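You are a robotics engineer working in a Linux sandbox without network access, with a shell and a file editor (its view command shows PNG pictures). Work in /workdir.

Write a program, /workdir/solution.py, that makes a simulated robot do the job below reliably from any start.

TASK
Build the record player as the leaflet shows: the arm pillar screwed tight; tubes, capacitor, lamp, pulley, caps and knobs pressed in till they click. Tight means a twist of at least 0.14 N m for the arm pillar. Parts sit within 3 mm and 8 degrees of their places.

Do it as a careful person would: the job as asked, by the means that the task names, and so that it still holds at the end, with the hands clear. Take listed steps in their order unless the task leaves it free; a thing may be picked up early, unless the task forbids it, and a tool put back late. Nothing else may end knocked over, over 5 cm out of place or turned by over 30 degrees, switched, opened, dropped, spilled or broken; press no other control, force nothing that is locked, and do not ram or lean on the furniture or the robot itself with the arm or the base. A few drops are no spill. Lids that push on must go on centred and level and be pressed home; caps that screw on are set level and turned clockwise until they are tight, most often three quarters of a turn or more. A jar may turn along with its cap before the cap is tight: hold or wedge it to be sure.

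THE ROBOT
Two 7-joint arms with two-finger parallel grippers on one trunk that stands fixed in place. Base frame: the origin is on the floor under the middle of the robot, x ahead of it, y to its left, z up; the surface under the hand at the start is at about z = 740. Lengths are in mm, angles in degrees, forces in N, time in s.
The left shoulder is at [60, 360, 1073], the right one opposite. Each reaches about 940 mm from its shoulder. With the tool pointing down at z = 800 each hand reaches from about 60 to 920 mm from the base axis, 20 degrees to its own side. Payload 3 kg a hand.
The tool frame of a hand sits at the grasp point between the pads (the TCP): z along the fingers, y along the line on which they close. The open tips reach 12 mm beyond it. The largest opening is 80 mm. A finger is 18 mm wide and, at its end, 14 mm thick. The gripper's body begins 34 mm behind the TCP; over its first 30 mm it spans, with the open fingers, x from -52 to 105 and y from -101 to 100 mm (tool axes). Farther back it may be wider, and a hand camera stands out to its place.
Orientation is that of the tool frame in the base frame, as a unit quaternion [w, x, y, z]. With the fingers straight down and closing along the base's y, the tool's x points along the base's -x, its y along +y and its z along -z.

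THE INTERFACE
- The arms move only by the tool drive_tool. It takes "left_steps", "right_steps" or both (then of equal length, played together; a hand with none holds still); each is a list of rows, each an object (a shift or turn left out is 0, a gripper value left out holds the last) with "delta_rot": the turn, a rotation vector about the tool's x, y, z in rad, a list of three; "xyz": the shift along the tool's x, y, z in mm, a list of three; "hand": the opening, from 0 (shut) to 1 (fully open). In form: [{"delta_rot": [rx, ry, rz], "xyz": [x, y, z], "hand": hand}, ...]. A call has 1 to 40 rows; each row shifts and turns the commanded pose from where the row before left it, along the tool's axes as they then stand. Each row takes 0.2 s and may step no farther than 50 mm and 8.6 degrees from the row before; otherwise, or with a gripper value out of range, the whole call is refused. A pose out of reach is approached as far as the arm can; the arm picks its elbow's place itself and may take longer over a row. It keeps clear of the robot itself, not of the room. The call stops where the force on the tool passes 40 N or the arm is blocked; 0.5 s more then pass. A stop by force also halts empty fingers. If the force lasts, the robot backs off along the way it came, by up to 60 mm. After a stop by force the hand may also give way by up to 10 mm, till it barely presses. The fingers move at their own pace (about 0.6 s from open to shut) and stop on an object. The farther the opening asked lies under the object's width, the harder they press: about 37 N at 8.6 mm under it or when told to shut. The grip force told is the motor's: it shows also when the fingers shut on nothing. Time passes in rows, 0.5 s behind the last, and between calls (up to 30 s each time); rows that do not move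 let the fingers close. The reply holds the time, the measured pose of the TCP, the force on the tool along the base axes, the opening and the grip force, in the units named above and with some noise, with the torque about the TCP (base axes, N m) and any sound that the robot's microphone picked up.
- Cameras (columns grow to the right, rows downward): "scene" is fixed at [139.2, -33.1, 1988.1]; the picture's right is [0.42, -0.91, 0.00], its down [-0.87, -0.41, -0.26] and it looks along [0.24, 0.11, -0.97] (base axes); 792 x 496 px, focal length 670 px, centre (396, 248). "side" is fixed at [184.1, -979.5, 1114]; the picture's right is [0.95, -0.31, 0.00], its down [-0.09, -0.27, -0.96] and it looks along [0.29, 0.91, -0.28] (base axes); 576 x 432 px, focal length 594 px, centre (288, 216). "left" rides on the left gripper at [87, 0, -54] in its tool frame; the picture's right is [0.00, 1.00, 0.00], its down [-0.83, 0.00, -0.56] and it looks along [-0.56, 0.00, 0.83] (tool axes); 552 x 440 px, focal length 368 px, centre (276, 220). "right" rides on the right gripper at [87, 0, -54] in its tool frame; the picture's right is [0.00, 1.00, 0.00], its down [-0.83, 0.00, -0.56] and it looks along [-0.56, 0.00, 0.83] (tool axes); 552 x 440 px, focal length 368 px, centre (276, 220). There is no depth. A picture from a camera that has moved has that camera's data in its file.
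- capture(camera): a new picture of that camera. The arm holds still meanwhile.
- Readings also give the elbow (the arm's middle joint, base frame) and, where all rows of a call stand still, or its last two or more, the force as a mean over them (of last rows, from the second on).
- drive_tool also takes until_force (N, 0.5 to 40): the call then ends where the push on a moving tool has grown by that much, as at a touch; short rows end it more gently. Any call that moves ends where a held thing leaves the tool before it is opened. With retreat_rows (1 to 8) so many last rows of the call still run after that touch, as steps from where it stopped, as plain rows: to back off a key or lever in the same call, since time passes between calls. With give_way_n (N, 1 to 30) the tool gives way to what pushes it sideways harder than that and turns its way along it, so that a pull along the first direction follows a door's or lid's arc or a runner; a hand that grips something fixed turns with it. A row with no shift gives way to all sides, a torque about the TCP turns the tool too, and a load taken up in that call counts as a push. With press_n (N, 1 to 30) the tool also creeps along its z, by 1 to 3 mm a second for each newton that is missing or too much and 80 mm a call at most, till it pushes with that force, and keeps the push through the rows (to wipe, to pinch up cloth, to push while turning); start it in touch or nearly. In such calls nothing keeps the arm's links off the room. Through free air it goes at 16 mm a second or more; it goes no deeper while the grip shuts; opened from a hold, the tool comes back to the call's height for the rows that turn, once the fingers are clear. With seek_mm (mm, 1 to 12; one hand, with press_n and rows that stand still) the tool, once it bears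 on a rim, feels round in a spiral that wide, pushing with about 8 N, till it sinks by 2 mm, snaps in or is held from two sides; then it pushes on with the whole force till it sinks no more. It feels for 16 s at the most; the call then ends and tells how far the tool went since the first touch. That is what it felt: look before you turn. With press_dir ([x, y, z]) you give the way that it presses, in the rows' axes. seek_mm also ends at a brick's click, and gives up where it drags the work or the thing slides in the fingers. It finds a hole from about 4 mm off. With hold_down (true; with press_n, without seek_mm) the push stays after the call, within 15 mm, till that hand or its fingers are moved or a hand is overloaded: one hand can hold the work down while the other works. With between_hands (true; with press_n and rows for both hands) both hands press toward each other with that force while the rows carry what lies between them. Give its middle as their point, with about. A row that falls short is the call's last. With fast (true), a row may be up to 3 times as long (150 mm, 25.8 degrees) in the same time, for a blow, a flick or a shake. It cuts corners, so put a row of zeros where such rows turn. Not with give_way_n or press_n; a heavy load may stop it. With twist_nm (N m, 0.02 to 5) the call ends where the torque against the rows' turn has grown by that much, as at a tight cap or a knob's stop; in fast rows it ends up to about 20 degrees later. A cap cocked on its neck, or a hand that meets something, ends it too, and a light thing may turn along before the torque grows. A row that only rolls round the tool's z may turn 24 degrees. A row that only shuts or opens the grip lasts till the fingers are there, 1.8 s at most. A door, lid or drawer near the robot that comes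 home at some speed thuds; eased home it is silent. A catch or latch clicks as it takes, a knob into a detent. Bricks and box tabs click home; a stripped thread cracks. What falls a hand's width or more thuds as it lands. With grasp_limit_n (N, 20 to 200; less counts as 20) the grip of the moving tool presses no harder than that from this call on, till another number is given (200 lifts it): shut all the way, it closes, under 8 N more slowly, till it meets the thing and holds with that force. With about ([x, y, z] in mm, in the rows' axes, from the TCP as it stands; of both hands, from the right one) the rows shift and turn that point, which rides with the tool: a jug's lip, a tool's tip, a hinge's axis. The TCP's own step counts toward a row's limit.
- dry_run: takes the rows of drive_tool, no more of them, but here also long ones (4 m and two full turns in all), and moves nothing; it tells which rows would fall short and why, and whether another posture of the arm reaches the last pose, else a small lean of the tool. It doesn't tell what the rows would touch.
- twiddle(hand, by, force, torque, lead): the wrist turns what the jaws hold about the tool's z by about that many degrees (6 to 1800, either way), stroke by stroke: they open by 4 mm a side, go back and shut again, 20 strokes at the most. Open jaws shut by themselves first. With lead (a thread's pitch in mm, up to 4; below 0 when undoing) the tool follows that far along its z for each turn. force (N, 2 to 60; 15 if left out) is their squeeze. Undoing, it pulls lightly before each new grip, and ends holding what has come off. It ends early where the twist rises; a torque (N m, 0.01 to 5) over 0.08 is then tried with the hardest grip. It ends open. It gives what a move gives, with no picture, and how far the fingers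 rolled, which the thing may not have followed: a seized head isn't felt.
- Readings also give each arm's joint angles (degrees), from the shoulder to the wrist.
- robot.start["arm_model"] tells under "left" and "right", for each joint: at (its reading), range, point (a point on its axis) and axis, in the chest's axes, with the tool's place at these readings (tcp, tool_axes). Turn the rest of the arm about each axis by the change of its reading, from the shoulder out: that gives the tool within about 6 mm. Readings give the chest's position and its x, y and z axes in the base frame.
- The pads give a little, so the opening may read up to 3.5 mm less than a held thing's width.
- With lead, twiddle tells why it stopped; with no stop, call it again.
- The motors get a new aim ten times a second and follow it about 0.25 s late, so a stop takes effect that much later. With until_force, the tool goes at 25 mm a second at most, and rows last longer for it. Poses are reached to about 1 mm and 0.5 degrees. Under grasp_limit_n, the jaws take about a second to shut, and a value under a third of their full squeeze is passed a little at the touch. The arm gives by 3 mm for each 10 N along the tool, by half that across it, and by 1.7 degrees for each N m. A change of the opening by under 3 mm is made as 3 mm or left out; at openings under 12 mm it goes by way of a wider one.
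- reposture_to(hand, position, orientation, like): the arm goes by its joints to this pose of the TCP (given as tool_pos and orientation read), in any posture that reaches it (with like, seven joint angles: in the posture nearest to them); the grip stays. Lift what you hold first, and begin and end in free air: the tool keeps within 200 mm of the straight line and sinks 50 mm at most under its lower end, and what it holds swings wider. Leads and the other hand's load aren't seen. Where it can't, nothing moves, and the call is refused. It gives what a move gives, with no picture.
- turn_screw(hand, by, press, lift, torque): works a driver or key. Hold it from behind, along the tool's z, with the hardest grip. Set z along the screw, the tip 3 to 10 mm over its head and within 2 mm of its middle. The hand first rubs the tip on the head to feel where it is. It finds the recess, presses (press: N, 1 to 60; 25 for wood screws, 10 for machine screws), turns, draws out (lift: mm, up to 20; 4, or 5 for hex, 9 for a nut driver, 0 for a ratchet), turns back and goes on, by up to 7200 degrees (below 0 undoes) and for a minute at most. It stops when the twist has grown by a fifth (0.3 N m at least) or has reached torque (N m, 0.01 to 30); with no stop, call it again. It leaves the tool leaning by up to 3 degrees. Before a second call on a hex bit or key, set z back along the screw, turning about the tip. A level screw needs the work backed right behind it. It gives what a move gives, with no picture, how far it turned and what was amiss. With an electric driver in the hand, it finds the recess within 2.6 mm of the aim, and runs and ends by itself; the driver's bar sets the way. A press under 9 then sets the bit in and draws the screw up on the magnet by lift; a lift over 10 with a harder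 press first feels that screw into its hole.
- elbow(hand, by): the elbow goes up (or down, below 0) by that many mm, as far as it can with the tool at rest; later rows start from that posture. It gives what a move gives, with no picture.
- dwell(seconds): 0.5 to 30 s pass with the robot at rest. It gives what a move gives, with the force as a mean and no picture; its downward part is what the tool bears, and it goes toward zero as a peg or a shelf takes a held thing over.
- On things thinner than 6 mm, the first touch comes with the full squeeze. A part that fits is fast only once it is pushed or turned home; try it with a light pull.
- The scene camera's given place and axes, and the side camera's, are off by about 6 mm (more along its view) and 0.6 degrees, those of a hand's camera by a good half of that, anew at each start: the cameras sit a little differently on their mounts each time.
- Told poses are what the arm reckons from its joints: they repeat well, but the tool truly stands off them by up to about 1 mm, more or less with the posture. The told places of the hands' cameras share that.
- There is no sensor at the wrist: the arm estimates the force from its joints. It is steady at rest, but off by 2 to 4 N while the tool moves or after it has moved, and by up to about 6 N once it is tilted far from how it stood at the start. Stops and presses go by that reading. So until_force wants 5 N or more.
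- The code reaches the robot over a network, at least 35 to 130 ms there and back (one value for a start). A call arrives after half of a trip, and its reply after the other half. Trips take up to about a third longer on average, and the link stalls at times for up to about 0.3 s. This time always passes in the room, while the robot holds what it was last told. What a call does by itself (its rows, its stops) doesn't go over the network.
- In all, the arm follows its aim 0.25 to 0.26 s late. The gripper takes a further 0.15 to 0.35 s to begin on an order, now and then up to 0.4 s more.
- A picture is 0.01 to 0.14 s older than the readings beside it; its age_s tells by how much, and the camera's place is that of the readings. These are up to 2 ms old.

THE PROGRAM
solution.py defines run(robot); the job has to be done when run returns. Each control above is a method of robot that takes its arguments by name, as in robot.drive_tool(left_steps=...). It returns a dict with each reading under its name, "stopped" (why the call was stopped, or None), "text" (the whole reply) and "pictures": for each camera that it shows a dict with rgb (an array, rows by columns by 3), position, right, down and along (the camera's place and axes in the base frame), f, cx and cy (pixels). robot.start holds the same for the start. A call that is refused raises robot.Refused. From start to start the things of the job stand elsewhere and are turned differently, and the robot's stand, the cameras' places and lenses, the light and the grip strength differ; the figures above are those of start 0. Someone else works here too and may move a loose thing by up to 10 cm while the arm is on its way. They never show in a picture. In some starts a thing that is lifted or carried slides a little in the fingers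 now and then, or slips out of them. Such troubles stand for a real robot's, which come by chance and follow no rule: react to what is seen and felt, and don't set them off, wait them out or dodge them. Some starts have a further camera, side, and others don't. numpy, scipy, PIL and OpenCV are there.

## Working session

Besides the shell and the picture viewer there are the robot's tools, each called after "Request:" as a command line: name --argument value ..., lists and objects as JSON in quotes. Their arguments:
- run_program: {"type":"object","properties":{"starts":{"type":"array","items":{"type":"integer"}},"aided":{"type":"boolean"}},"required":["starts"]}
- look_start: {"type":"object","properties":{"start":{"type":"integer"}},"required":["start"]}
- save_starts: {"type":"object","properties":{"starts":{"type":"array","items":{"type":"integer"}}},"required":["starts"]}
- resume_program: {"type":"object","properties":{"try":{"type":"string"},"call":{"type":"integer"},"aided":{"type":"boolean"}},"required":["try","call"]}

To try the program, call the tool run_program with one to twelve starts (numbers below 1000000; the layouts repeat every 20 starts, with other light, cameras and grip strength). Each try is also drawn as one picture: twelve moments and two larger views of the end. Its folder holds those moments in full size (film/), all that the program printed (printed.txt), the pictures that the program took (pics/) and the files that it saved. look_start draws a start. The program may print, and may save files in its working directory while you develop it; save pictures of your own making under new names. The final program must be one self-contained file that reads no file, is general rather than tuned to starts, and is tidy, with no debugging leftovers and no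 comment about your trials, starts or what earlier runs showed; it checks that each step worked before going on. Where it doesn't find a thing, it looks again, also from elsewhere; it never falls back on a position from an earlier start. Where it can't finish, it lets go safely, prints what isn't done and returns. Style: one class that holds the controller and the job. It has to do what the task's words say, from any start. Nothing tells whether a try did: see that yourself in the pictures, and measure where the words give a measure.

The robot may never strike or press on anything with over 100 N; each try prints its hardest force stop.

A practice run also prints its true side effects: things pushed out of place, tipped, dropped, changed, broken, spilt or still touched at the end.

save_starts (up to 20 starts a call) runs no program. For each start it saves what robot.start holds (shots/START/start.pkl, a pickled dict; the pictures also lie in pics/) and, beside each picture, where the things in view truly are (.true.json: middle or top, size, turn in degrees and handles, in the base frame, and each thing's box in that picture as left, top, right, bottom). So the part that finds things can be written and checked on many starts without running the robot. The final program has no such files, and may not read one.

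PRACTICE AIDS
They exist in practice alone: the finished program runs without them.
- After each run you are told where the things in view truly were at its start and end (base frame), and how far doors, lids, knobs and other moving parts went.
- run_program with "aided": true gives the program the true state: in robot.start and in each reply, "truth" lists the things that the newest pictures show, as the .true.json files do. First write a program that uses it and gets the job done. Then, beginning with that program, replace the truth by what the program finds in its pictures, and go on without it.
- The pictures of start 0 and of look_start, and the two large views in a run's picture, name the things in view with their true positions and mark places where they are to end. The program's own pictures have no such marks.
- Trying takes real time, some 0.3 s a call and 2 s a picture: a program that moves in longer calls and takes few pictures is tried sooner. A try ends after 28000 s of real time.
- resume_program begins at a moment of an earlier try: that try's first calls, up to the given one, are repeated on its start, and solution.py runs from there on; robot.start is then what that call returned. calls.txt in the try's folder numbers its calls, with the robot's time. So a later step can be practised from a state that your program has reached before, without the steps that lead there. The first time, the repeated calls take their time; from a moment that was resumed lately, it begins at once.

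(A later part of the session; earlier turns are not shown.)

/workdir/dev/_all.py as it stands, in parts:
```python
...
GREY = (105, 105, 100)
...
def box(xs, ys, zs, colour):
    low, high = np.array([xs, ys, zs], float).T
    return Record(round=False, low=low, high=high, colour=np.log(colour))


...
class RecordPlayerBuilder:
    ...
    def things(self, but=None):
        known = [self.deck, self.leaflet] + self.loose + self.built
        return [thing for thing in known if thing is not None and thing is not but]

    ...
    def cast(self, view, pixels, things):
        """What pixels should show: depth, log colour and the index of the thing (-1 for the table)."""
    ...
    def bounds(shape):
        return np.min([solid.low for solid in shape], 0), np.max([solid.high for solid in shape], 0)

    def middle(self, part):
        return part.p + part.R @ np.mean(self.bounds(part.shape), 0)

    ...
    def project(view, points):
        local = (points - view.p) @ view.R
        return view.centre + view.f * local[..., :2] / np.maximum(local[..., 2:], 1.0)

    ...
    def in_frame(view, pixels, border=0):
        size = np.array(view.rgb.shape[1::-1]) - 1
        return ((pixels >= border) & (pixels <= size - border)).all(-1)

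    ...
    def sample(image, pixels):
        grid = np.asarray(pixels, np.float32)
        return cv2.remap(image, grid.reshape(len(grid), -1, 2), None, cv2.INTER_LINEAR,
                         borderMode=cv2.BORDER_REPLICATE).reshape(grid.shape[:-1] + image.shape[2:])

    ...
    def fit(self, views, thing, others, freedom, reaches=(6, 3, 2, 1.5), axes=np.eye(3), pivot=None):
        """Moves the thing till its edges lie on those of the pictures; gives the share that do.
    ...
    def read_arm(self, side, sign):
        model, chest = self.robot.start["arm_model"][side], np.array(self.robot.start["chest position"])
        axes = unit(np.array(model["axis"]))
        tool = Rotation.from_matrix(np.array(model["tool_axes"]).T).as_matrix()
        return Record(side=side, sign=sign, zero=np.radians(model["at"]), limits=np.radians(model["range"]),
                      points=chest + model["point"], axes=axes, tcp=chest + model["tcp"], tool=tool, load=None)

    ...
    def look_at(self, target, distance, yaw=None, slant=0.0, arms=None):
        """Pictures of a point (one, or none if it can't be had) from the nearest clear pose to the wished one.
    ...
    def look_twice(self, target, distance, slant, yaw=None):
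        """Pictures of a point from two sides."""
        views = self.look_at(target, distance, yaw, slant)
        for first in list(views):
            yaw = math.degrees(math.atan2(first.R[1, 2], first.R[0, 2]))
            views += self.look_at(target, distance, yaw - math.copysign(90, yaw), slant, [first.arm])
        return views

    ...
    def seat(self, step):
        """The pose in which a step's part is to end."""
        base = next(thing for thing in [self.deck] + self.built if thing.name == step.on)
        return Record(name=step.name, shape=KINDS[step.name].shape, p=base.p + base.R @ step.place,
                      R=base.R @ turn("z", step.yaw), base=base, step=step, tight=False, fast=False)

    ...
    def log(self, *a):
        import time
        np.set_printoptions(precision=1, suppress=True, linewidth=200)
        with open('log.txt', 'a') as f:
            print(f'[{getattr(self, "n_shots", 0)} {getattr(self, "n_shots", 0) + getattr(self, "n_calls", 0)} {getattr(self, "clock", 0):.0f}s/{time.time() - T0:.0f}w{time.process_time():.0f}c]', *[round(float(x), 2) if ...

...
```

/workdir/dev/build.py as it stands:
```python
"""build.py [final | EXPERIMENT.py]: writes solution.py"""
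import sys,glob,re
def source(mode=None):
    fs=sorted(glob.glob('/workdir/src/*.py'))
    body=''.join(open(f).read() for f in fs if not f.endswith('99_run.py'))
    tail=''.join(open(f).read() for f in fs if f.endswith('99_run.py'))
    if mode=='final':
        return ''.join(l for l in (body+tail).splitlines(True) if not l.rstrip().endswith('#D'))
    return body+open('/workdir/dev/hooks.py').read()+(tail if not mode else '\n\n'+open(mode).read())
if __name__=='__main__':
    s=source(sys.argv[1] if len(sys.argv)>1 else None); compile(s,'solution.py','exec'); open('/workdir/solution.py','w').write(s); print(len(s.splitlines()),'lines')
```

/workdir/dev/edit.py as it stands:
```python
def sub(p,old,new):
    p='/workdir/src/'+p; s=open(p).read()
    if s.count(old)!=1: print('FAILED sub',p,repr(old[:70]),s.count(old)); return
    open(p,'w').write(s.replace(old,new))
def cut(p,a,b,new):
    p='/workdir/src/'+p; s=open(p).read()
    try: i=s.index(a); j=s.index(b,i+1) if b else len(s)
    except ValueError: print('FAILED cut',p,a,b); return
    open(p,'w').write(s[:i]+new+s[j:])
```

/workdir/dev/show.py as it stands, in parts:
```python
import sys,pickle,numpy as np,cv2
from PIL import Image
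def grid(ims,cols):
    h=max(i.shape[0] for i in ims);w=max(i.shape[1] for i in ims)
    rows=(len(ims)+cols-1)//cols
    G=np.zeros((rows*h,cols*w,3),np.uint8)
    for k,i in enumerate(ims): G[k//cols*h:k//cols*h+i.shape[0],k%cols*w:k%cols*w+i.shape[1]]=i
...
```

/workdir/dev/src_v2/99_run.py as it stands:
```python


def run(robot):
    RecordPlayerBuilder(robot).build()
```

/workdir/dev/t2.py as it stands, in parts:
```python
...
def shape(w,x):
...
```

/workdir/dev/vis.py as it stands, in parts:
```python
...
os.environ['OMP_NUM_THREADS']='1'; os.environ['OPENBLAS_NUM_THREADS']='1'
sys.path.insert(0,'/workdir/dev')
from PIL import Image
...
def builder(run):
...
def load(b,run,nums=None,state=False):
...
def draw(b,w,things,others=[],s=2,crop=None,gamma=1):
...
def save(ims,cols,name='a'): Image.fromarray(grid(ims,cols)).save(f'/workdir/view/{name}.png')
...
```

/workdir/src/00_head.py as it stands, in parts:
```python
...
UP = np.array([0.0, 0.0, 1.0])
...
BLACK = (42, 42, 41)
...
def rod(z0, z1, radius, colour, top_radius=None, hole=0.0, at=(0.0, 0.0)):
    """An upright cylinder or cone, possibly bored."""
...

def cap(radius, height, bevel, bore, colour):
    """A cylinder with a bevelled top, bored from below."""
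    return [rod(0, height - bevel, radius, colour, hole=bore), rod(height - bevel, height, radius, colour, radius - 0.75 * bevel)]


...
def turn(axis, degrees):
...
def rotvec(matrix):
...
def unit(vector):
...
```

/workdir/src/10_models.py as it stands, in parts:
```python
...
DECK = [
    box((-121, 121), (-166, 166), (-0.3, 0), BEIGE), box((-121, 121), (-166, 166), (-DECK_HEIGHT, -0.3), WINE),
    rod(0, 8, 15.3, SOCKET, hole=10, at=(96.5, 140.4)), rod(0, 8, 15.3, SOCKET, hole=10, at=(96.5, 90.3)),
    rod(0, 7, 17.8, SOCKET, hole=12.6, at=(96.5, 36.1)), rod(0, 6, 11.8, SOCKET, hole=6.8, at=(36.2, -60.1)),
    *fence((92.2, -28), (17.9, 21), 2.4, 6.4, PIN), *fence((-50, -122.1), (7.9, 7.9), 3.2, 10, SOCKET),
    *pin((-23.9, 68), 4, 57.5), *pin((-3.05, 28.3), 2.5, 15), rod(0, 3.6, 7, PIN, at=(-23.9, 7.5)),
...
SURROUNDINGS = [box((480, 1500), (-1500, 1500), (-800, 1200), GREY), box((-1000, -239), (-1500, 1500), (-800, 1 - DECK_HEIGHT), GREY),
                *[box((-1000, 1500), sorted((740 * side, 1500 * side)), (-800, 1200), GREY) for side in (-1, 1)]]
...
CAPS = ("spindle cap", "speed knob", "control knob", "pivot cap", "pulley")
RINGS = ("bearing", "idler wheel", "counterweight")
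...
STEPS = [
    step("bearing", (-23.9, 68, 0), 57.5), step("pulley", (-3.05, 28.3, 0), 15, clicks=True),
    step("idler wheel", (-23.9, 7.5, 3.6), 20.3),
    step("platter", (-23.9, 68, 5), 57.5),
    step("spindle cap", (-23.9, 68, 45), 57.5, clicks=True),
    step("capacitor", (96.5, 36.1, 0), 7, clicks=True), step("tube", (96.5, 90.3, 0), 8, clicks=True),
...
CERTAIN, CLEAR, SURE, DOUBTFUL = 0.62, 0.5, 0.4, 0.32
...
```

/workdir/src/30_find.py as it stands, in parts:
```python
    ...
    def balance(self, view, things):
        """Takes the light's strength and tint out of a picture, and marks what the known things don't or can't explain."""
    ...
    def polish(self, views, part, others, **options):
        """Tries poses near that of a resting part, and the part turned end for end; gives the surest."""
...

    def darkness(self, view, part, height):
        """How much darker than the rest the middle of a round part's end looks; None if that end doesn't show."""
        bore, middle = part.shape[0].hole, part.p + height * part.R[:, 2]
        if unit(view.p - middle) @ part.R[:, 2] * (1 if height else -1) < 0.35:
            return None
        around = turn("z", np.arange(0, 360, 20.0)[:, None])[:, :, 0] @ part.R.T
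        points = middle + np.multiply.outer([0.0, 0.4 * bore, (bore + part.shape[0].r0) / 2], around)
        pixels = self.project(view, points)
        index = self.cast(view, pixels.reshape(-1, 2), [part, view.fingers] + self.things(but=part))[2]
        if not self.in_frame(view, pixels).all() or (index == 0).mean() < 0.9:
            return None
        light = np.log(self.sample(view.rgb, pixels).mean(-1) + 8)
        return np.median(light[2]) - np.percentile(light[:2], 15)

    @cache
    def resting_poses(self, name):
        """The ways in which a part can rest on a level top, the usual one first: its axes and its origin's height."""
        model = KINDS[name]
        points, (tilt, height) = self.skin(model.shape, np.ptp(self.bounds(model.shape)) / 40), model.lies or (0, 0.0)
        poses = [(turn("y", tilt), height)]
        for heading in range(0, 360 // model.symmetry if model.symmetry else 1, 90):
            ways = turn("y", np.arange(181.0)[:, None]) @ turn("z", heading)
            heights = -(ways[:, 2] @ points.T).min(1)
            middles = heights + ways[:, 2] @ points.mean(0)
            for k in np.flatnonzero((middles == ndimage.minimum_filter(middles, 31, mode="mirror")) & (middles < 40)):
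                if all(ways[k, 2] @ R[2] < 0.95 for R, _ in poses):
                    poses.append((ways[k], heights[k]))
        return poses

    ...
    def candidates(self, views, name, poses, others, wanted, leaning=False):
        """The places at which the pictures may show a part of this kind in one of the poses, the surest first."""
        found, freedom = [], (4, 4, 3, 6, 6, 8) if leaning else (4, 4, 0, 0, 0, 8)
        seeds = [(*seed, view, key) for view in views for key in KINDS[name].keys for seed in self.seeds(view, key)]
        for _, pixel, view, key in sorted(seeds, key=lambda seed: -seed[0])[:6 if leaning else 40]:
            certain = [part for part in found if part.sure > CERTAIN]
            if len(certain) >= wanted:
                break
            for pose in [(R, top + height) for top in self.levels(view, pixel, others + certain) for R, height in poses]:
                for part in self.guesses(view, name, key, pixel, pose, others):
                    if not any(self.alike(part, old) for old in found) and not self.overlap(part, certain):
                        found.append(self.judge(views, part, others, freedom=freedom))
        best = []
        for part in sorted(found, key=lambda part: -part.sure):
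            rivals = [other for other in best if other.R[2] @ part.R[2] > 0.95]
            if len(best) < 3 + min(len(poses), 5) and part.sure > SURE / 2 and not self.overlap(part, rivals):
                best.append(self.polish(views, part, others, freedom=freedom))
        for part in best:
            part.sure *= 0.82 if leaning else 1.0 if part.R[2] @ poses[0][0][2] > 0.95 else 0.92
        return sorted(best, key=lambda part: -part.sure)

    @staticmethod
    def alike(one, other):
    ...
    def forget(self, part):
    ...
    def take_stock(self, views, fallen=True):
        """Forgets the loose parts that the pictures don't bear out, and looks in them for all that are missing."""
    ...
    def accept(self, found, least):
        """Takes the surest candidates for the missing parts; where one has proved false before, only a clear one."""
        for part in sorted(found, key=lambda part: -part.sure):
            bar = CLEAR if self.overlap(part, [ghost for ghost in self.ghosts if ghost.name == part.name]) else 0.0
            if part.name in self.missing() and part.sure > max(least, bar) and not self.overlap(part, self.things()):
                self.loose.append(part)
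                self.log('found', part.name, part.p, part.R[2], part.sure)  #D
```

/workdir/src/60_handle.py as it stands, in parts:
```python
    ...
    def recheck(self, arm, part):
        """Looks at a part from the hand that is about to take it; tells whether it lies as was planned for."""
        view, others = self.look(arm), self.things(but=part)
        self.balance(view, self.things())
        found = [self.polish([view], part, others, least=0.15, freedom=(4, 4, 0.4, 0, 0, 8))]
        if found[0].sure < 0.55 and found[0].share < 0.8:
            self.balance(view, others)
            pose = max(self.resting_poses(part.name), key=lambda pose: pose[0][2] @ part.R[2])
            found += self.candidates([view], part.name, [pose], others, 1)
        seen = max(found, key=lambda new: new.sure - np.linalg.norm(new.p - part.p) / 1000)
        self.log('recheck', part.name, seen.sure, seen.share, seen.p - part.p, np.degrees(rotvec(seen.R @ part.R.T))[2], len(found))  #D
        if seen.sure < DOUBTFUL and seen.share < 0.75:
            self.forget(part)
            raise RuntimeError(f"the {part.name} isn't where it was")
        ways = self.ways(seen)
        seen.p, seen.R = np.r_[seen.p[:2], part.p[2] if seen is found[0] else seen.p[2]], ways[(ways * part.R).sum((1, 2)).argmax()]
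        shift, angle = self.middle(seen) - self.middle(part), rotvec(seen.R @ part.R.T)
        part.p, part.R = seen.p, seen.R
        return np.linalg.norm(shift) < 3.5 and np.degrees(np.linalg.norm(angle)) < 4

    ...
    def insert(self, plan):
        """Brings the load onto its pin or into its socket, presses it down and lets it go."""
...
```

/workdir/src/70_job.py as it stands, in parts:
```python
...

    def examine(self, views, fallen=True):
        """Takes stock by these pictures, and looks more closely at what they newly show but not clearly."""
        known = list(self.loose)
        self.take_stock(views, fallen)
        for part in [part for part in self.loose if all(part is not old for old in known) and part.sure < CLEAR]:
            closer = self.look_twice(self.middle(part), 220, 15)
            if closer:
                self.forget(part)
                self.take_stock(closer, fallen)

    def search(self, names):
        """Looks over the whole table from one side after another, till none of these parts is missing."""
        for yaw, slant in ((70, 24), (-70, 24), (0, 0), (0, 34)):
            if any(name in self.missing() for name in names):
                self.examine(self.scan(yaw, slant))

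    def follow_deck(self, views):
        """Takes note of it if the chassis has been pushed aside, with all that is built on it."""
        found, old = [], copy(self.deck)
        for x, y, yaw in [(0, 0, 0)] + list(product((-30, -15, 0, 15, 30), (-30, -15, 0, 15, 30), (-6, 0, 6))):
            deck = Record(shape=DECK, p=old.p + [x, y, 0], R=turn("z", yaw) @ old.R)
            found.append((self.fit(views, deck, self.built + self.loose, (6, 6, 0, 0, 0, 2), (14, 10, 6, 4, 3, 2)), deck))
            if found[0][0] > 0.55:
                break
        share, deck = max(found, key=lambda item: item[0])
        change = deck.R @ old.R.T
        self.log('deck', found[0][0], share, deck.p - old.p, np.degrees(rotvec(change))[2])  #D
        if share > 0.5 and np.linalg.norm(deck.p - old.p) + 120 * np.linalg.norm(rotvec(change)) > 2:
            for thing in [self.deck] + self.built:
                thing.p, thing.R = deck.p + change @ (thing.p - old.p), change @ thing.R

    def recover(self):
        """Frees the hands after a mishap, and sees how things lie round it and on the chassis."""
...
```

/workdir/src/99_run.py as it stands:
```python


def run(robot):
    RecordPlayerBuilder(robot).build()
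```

```bash
cd /workdir; cat > dev/t.py <<'E'
from vis import *
import json
b=builder('runs/024_start10'); b.log=lambda *a:None
b.deck=Record(name='chassis',shape=DECK,p=np.array([674.5,-100.5,802.]),R=np.eye(3)); b.table=740.
b.surroundings=[Record(shape=SURROUNDINGS,p=b.deck.p,R=b.deck.R)]
b.built=[b.seat(STEPS[0])]
def view(n):
    f=glob.glob(f'runs/025_start114/pics/{n:03d}_*.png')[0]; j=json.load(open(f[:-3]+'json')); rgb=np.array(Image.open(f).convert('RGB'))
    R=Rotation.from_matrix(np.array([j['right'],j['down'],j['along']]).T).as_matrix()
    return Record(rgb=rgb.astype('f4'),smooth=cv2.GaussianBlur(rgb,(0,0),1.5),f=j['f'],centre=np.array([j['cx'],j['cy']])-.5,p=np.array(j['position']),R=R,fingers=Record(shape=[box((0,1),(0,1),(0,1),GREY)],p=np.zeros(3),R=np.eye(3)))
ims=[]
for n in (266,281,284,305,308,340,343,355,358,384,397,401,406,409,439,443,551,554,572,575):
    w=view(n); b.balance(w,b.things())
    C=b.candidates([w],'pulley',b.resting_poses('pulley'),b.things(),1)
    if not C: print(n,'none'); continue
    p=C[0]; print(n,p.p,p.R[:,2],round(p.sure,2),'bottom',b.darkness(w,p,0),'top',b.darkness(w,p,p.shape[1].z1))
    im=draw(b,w,[p],b.things(),4,240); cv2.putText(im,str(n),(5,15),0,0.5,(255,255,0),1); ims.append(im)
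save(ims,5)
E
timeout 550 python dev/t.py
```

```text
266 [712.22 -12.64 809.89] [-0.64  0.77  0.  ] 0.48 bottom None top None
281 [699.88  -7.93 809.89] [0.88 0.48 0.  ] 0.41 bottom None top None
284 [700.53  -1.66 809.89] [ 0.59 -0.81  0.  ] 0.44 bottom None top None
305 [701.32   3.06 809.89] [ 0.59 -0.81  0.  ] 0.41 bottom None top 0.03400898
308 [703.93  -0.15 809.89] [ 0.65 -0.76  0.  ] 0.37 bottom None top -0.0023646355
340 [ 574.97 -561.87  747.89] [ 0.34 -0.94  0.  ] 0.61 bottom None top None
343 [ 579.74 -576.4   747.89] [-0.36  0.93  0.  ] 0.55 bottom None top None
355 [ 580.68 -577.72  747.89] [-0.37  0.93  0.  ] 0.52 bottom None top 1.2558813
358 [ 580.31 -575.72  747.89] [-0.39  0.92  0.  ] 0.44 bottom None top 1.733942
384 [ 715.93 -420.3   747.89] [-0.56 -0.83  0.  ] 0.53 bottom None top None
397 [ 702.22 -433.36  747.89] [0.63 0.78 0.  ] 0.53 bottom None top None
401 [ 705.83 -434.95  747.89] [0.62 0.78 0.  ] 0.48 bottom None top None
406 [ 708.44 -430.89  747.89] [0.58 0.81 0.  ] 0.51 bottom 1.0392303 top None
409 [ 638.04 -385.71  747.89] [ 0.65 -0.76  0.  ] 0.4 bottom None top 0.079618454
439 [ 574.58 -560.72  740.  ] [0. 0. 1.] 0.53 bottom None top 1.6437769
443 [ 563.63 -560.47  747.89] [ 1.   -0.04  0.  ] 0.41 bottom 0.09403896 top None
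551 [659.24 -68.88 809.89] [-0.98  0.19  0.  ] 0.44 bottom None top None
554 [657.22 -67.36 809.89] [-0.97  0.22  0.  ] 0.45 bottom None top 0.08340168
572 [646.34 -64.75 809.89] [ 0.98 -0.21  0.  ] 0.43 bottom None top None
575 [663.56 -73.26 809.89] [-0.91  0.42  0.  ] 0.34 bottom -0.061138153 top None
```

View /workdir/view/a.png

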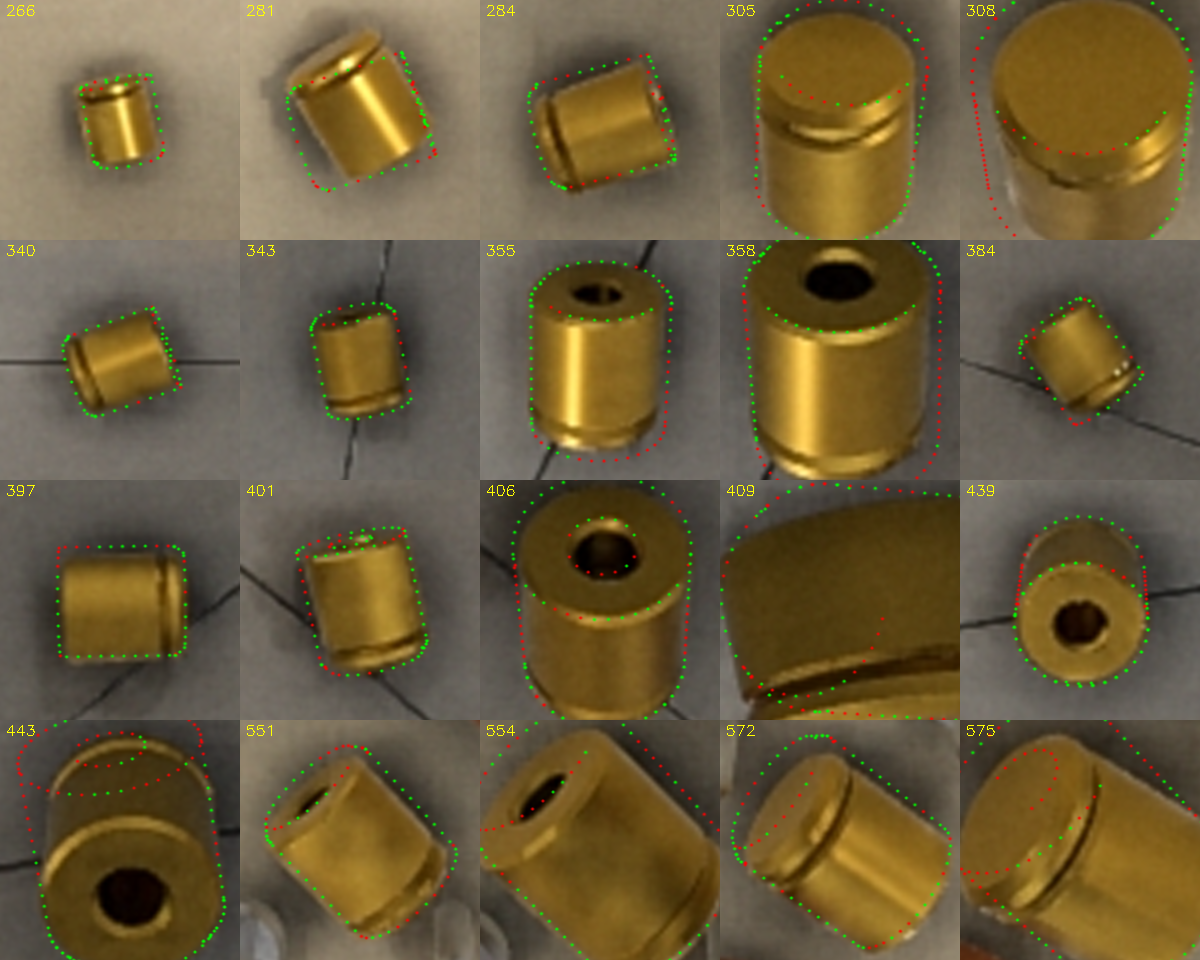

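```bash
cd /workdir; cat > dev/t.py <<'E'
from vis import *
from collections import defaultdict
res=defaultdict(list)
for r in sorted(glob.glob('runs/024_start*'))[:3]:
    b=builder(r); b.log=lambda *a:None
    for f in sorted(glob.glob(r+'/shot_*recheck*.pkl'))[1::2]:
        n=int(os.path.basename(f).split('_')[1]); w=load(b,r,[n],True)[0]
        part=min(b.loose,key=lambda t:np.linalg.norm((b.middle(t)-w.fingers.p)[:2]))
        if part.name not in CAPS+RINGS or np.linalg.norm((b.middle(part)-w.fingers.p)[:2])>25: continue
        b.surroundings=[]; b.balance(w,b.things()); o=b.things(but=part)
        seen=b.polish([w],part,o,least=0.15,freedom=(4,4,.4,0,0,8)); part.p=seen.p
        res[part.name].append(draw(b,w,[seen],o,2,200))
save([im for k,v in res.items() for im in v[:3]],6)
E
timeout 550 python dev/t.py
```

```text
(no output)
```

View /workdir/view/a.png

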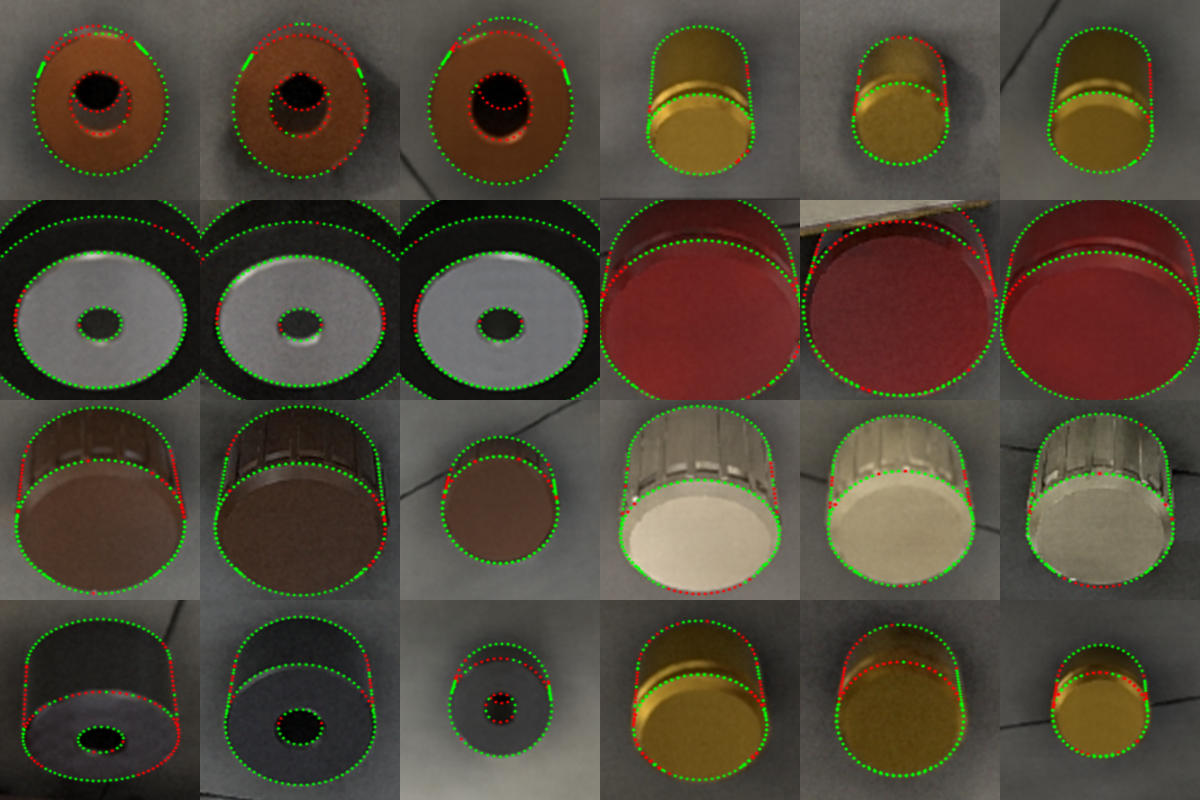

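```bash
cd /workdir; cat > /tmp/e.py <<'E'
import sys; sys.path.insert(0,'/workdir/dev')
from edit import *
sub('00_head.py','''    """A cylinder with a bevelled top, bored from below."""
    return [rod(0, height - bevel, radius, colour, hole=bore), rod(height - bevel, height, radius, colour, radius - 0.75 * bevel)]
''','''    """A cylinder with a bevelled top; a bore from below shows as a black core."""
    body = [rod(0, height - bevel, radius, colour), rod(height - bevel, height, radius, colour, radius - 0.75 * bevel)]
    return body + [rod(-0.05, height / 2, bore, BLACK)] * bool(bore)
''')
cut('30_find.py','    def darkness(self','''    @cache
    def resting_poses(''','''    def reverse(self, part):
        """Turns the pose of a cap or ring end for end."""
        part.p, part.R = part.p + self.bounds(part.shape)[1][2] * part.R[:, 2], part.R * [1, -1, -1]

    def bore_fit(self, views, part):
        """Above 0 as far as those ends of a cap that show bear out which of them is bored, below 0 as far as they gainsay it."""
        (body, top, bore), votes = part.shape, 0.0
        rings = np.multiply.outer([0.0, 0.5 * bore.r0, (bore.r0 + body.r0) / 2], turn("z", np.arange(0, 360, 20.0)[:, None])[:, :, 0])
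        for view, (height, sign) in product(views, ((0.0, 1), (top.z1, -1))):
            points = part.p + (rings + height * UP) @ part.R.T
            pixels = self.project(view, points)
            if sign * unit(points[0, 0] - view.p) @ part.R[:, 2] > 0.35 and self.in_frame(view, pixels).all():
                if (self.cast(view, pixels.reshape(-1, 2), [part, view.fingers] + self.things())[2] == 0).mean() > 0.9:
                    light = np.log(self.sample(view.rgb, pixels).mean(-1) + 8)
                    votes += sign * np.clip(np.median(light[2]) - np.percentile(light[:2], 15) - 0.25, -0.2, 0.5)
        return votes

''')
sub('60_handle.py','''        ways = self.ways(seen)
        seen.p, seen.R = np.r_[seen.p[:2], part.p[2] if seen is found[0] else seen.p[2]], ways[(ways * part.R).sum((1, 2)).argmax()]
        shift, angle = self.middle(seen) - self.middle(part), rotvec(seen.R @ part.R.T)
        part.p, part.R = seen.p, seen.R
''','''        if part.name in CAPS + RINGS and seen.R[:, 2] @ part.R[:, 2] < 0:
            self.reverse(seen)
        if part.name in CAPS + RINGS and seen.R[:, 2] @ part.R[:, 2] > 0.97:
            seen.p, seen.R = part.p + self.middle(seen) - self.middle(part), part.R
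        ways = self.ways(seen)
        seen.p, seen.R = np.r_[seen.p[:2], part.p[2] if seen is found[0] else seen.p[2]], ways[(ways * part.R).sum((1, 2)).argmax()]
        if part.name in CAPS and self.bore_fit([view], seen) < -0.3:
            self.log('reversed')  #D
            self.reverse(seen)
        shift, angle = self.middle(seen) - self.middle(part), rotvec(seen.R @ part.R.T)
        part.p, part.R = seen.p, seen.R
''')
sub('30_find.py','''[part, view.fingers] + self.things())[2] == 0)''','''[part, view.fingers] + others)[2] == 0)''')
sub('30_find.py','def bore_fit(self, views, part):','def bore_fit(self, views, part, others):')
sub('60_handle.py','self.bore_fit([view], seen)','self.bore_fit([view], seen, others)')
cut('70_job.py','    def examine(self','    def search(self','''    def examine(self, views, fallen=True):
        """Takes stock by these pictures, and looks more closely at what they newly show but not clearly."""
        known = {id(part): part for part in self.loose}
        self.take_stock(views, fallen)
        for part in [part for part in self.loose if id(part) not in known and part.sure < CLEAR]:
            closer = self.look_twice(self.middle(part), 220, 15)
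            if closer:
                self.forget(part)
                self.take_stock(closer, fallen)
        for part in [part for part in self.loose if id(part) not in known and fallen]:
            if part.name in CAPS:
                self.tell_ends(part)
            elif part.name in RINGS and part.R[2, 2] < 0:
                self.reverse(part)

    def tell_ends(self, part):
        """Finds out which end of a cap is the bored one, by looking along it."""
        views, others = [], self.things(but=part)
        for x, y, z in (part.R[:, 2], -part.R[:, 2]):
            if z > -0.3:
                slant = min(math.degrees(math.atan2(math.hypot(x, y), z)), 46)
                views += self.look_at(self.middle(part), 190, math.degrees(math.atan2(-y, -x)) if slant > 20 else None, slant)
        for view in views:
            self.balance(view, self.things())
        seen = self.polish(views, part, others, least=0.3)
        if seen.sure > DOUBTFUL:
            part.p, part.R = seen.p, seen.R
        self.log('ends', part.name, seen.sure, part.p, part.R[:, 2], self.bore_fit(views, part, others))  #D
        if self.bore_fit(views, part, others) < 0:
            self.reverse(part)

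''')
s=open('/workdir/src/30_find.py').read().replace("self.log('found', part.name, part.p, part.R[2], part.sure)","self.log('found', part.name, part.p, part.R[:, 2], part.sure, (self.middle(part) - self.deck.p))"); open('/workdir/src/30_find.py','w').write(s)
E
python /tmp/e.py; cat > dev/t2.py <<'E'
exec(open('dev/t.py').read())
E
cat > dev/t.py <<'E'
from vis import *
import json
b=builder('runs/024_start10'); b.log=lambda *a:None
b.deck=Record(name='chassis',shape=DECK,p=np.array([674.5,-100.5,802.]),R=np.eye(3)); b.table=740.
b.surroundings=[Record(shape=SURROUNDINGS,p=b.deck.p,R=b.deck.R)]
b.built=[b.seat(STEPS[0])]
def view(n):
    f=glob.glob(f'runs/025_start114/pics/{n:03d}_*.png')[0]; j=json.load(open(f[:-3]+'json')); rgb=np.array(Image.open(f).convert('RGB'))
    R=Rotation.from_matrix(np.array([j['right'],j['down'],j['along']]).T).as_matrix()
    return Record(rgb=rgb.astype('f4'),smooth=cv2.GaussianBlur(rgb,(0,0),1.5),f=j['f'],centre=np.array([j['cx'],j['cy']])-.5,p=np.array(j['position']),R=R,fingers=Record(shape=[box((0,1),(0,1),(0,1),GREY)],p=np.zeros(3),R=np.eye(3)))
ims=[]
for n in (266,281,284,305,308,340,343,355,358,384,397,401,406,409,439,443,551,554,572,575):
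    w=view(n); d=copy(b.deck)
    if n<310 or n>500:
        if b.fit([w],d,b.built,(5,5,5,0,0,0),(14,10,6,4,3,2))>0.4: w.p=w.p+b.deck.p-d.p
    b.balance(w,b.things())
    C=b.candidates([w],'pulley',b.resting_poses('pulley'),b.things(),1)
    if not C: print(n,'none'); continue
    p=C[0]; print(n,b.middle(p),p.R[:,2],round(p.sure,2),b.bore_fit([w],p,b.things()),b.deck.p-d.p)
    im=draw(b,w,[p],b.things(),4,240); cv2.putText(im,str(n),(5,15),0,0.5,(255,255,0),1); ims.append(im)
save(ims,5)
E
timeout 550 python dev/t.py
```

```text
266 [704.81  -8.05 809.89] [-0.66  0.75  0.  ] 0.46 0.0 [-1.75 -3.79  8.54]
281 [705.08  -7.44 809.89] [ 0.65 -0.76  0.  ] 0.47 0.0 [-1.86 -3.27  8.49]
284 [704.67  -9.01 809.89] [-0.77 -0.64  0.  ] 0.43 0.0 [-3.52 -1.15  7.47]
305 [706.64  -9.1  809.89] [ 0.65 -0.76  0.  ] 0.47 0.2 [ 3.13 -8.46  4.35]
308 [707.24  -8.75 809.89] [ 0.69 -0.72  0.  ] 0.35 0.2 [ 1.65 -5.    3.05]
340 [ 577.88 -570.06  747.89] [ 0.41 -0.91  0.  ] 0.6 0.0 [0. 0. 0.]
343 [ 576.57 -568.11  747.89] [-0.36  0.93  0.  ] 0.55 0.0 [0. 0. 0.]
355 [ 577.41 -569.47  747.89] [-0.37  0.93  0.  ] 0.52 -0.5 [0. 0. 0.]
358 [ 575.27 -567.22  747.89] [ 0.37 -0.93  0.  ] 0.44 0.5 [0. 0. 0.]
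384 [ 711.02 -427.63  747.89] [-0.58 -0.82  0.  ] 0.5 0.0 [0. 0. 0.]
397 [ 707.78 -426.45  747.89] [0.63 0.78 0.  ] 0.53 0.0 [0. 0. 0.]
401 [ 711.39 -428.04  747.89] [-0.62 -0.78  0.  ] 0.47 0.0 [0. 0. 0.]
406 [ 713.61 -423.66  747.89] [0.57 0.82 0.  ] 0.48 0.5 [0. 0. 0.]
409 [ 643.84 -392.43  747.89] [ 0.65 -0.76  0.  ] 0.4 0.17617941 [0. 0. 0.]
439 [ 574.58 -560.72  748.88] [0. 0. 1.] 0.53 -0.5 [0. 0. 0.]
443 [ 572.46 -560.83  747.89] [ 1.   -0.02  0.  ] 0.41 -0.09189558 [0. 0. 0.]
551 [ 636.21 -379.65  747.89] [-0.09  1.    0.  ] 0.45 0.2 [-0.7   1.88  7.46]
554 [650.73 -66.67 809.89] [ 0.98 -0.2   0.  ] 0.44 0.5 [-1.41  1.76  4.12]
572 [653.45 -69.42 809.89] [ 0.99 -0.14  0.  ] 0.39 0.0 [ 1.47 -8.18  6.29]
575 [656.76 -69.6  809.89] [1.   0.07 0.  ] 0.37 0.0 [ 3.87 -3.5   4.25]
```

```bash
cd /workdir; cat > /tmp/e.py <<'E'
import sys; sys.path.insert(0,'/workdir/dev')
from edit import *
cut('70_job.py','    def examine(self','    def search(self','''    def examine(self, views, fallen=True):
        """Takes stock by these pictures; looks more closely at what they newly show but not clearly, and at the ends of fallen caps."""
        known = list(self.loose)
        self.take_stock(views, fallen)
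        for part in [part for part in self.loose if all(part is not old for old in known)]:
            sides = [(15, None)] * (part.sure < CLEAR)
            if fallen and part.name in CAPS and (sides or abs(part.R[2, 2]) < 0.9):
                sides += [(46, 0), (46, 180)]
            closer = [view for slant, yaw in sides for view in self.look_twice(self.middle(part), 220, slant, yaw)]
            if closer:
                self.forget(part)
                self.take_stock(closer, fallen)

''')
sub('30_find.py','''        for part in best:
            part.sure *=''','''        for part in best:
            if self.bore_fit(views, part, others) < 0 if name in CAPS else name in RINGS and part.R[2, 2] < 0:
                self.reverse(part)
            part.votes = name in CAPS and self.bore_fit(views, part, others)  #D
            part.sure *=''')
sub('30_find.py',"part.sure, (self.middle(part) - self.deck.p))","part.sure, (self.middle(part) - self.deck.p), part.votes)")
sub('70_job.py','[(15, None)] * (part.sure < CLEAR)','[(15, None)] if part.sure < CLEAR else []')
E
python /tmp/e.py; cat dev/findtest.py; timeout 500 python dev/findtest.py 0 1 2 2>&1 | tail & timeout 500 python dev/findtest.py 13 14 15 2>&1 | tail; wait
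```

```text
from vis import *
import resource
for s in sys.argv[1:]:
    t0=time.time(); r=(glob.glob(f'runs/009_start{s}')+glob.glob(f'runs/010_start{s}'))[0]; b,W=prepared(r); b.log=lambda *a: None
    b.surroundings=[Record(shape=SURROUNDINGS,p=b.deck.p,R=b.deck.R)]
    old=pickle.load(open(r+'/loose.pkl','rb')); b.take_stock(W,False); out=[]
    for p in b.loose:
        q=min([o for o in old if o.name==p.name],key=lambda o:np.linalg.norm(o.p-p.p))
        e=np.linalg.norm(q.p-p.p)
        if e>1.5 or p.sure<.5: out.append('%s e%.1f %.2f (was %.2f)'%(p.name,e,p.sure,q.sure))
    print(s,round(time.time()-t0),'s',resource.getrusage(resource.RUSAGE_SELF).ru_maxrss//1024,'MB',list(b.missing()),out,flush=True)
0 48 s 282 MB [] []
1 40 s 308 MB [] ['arm pillar e2.7 0.53 (was 0.53)', 'bearing e0.2 0.46 (was 0.51)']
2 58 s 314 MB [] []
13 59 s 281 MB [] ['capacitor e0.3 0.50 (was 0.58)']
14 64 s 307 MB [] ['capacitor e1.5 0.47 (was 0.41)']
15 55 s 313 MB [] []
```

```bash
cd /workdir; rm -f runs/022_start[35689]/shot_*.pkl; rm -rf runs/023_*; python dev/build.py dev/x_drop.py
```

```text
2129 lines
```

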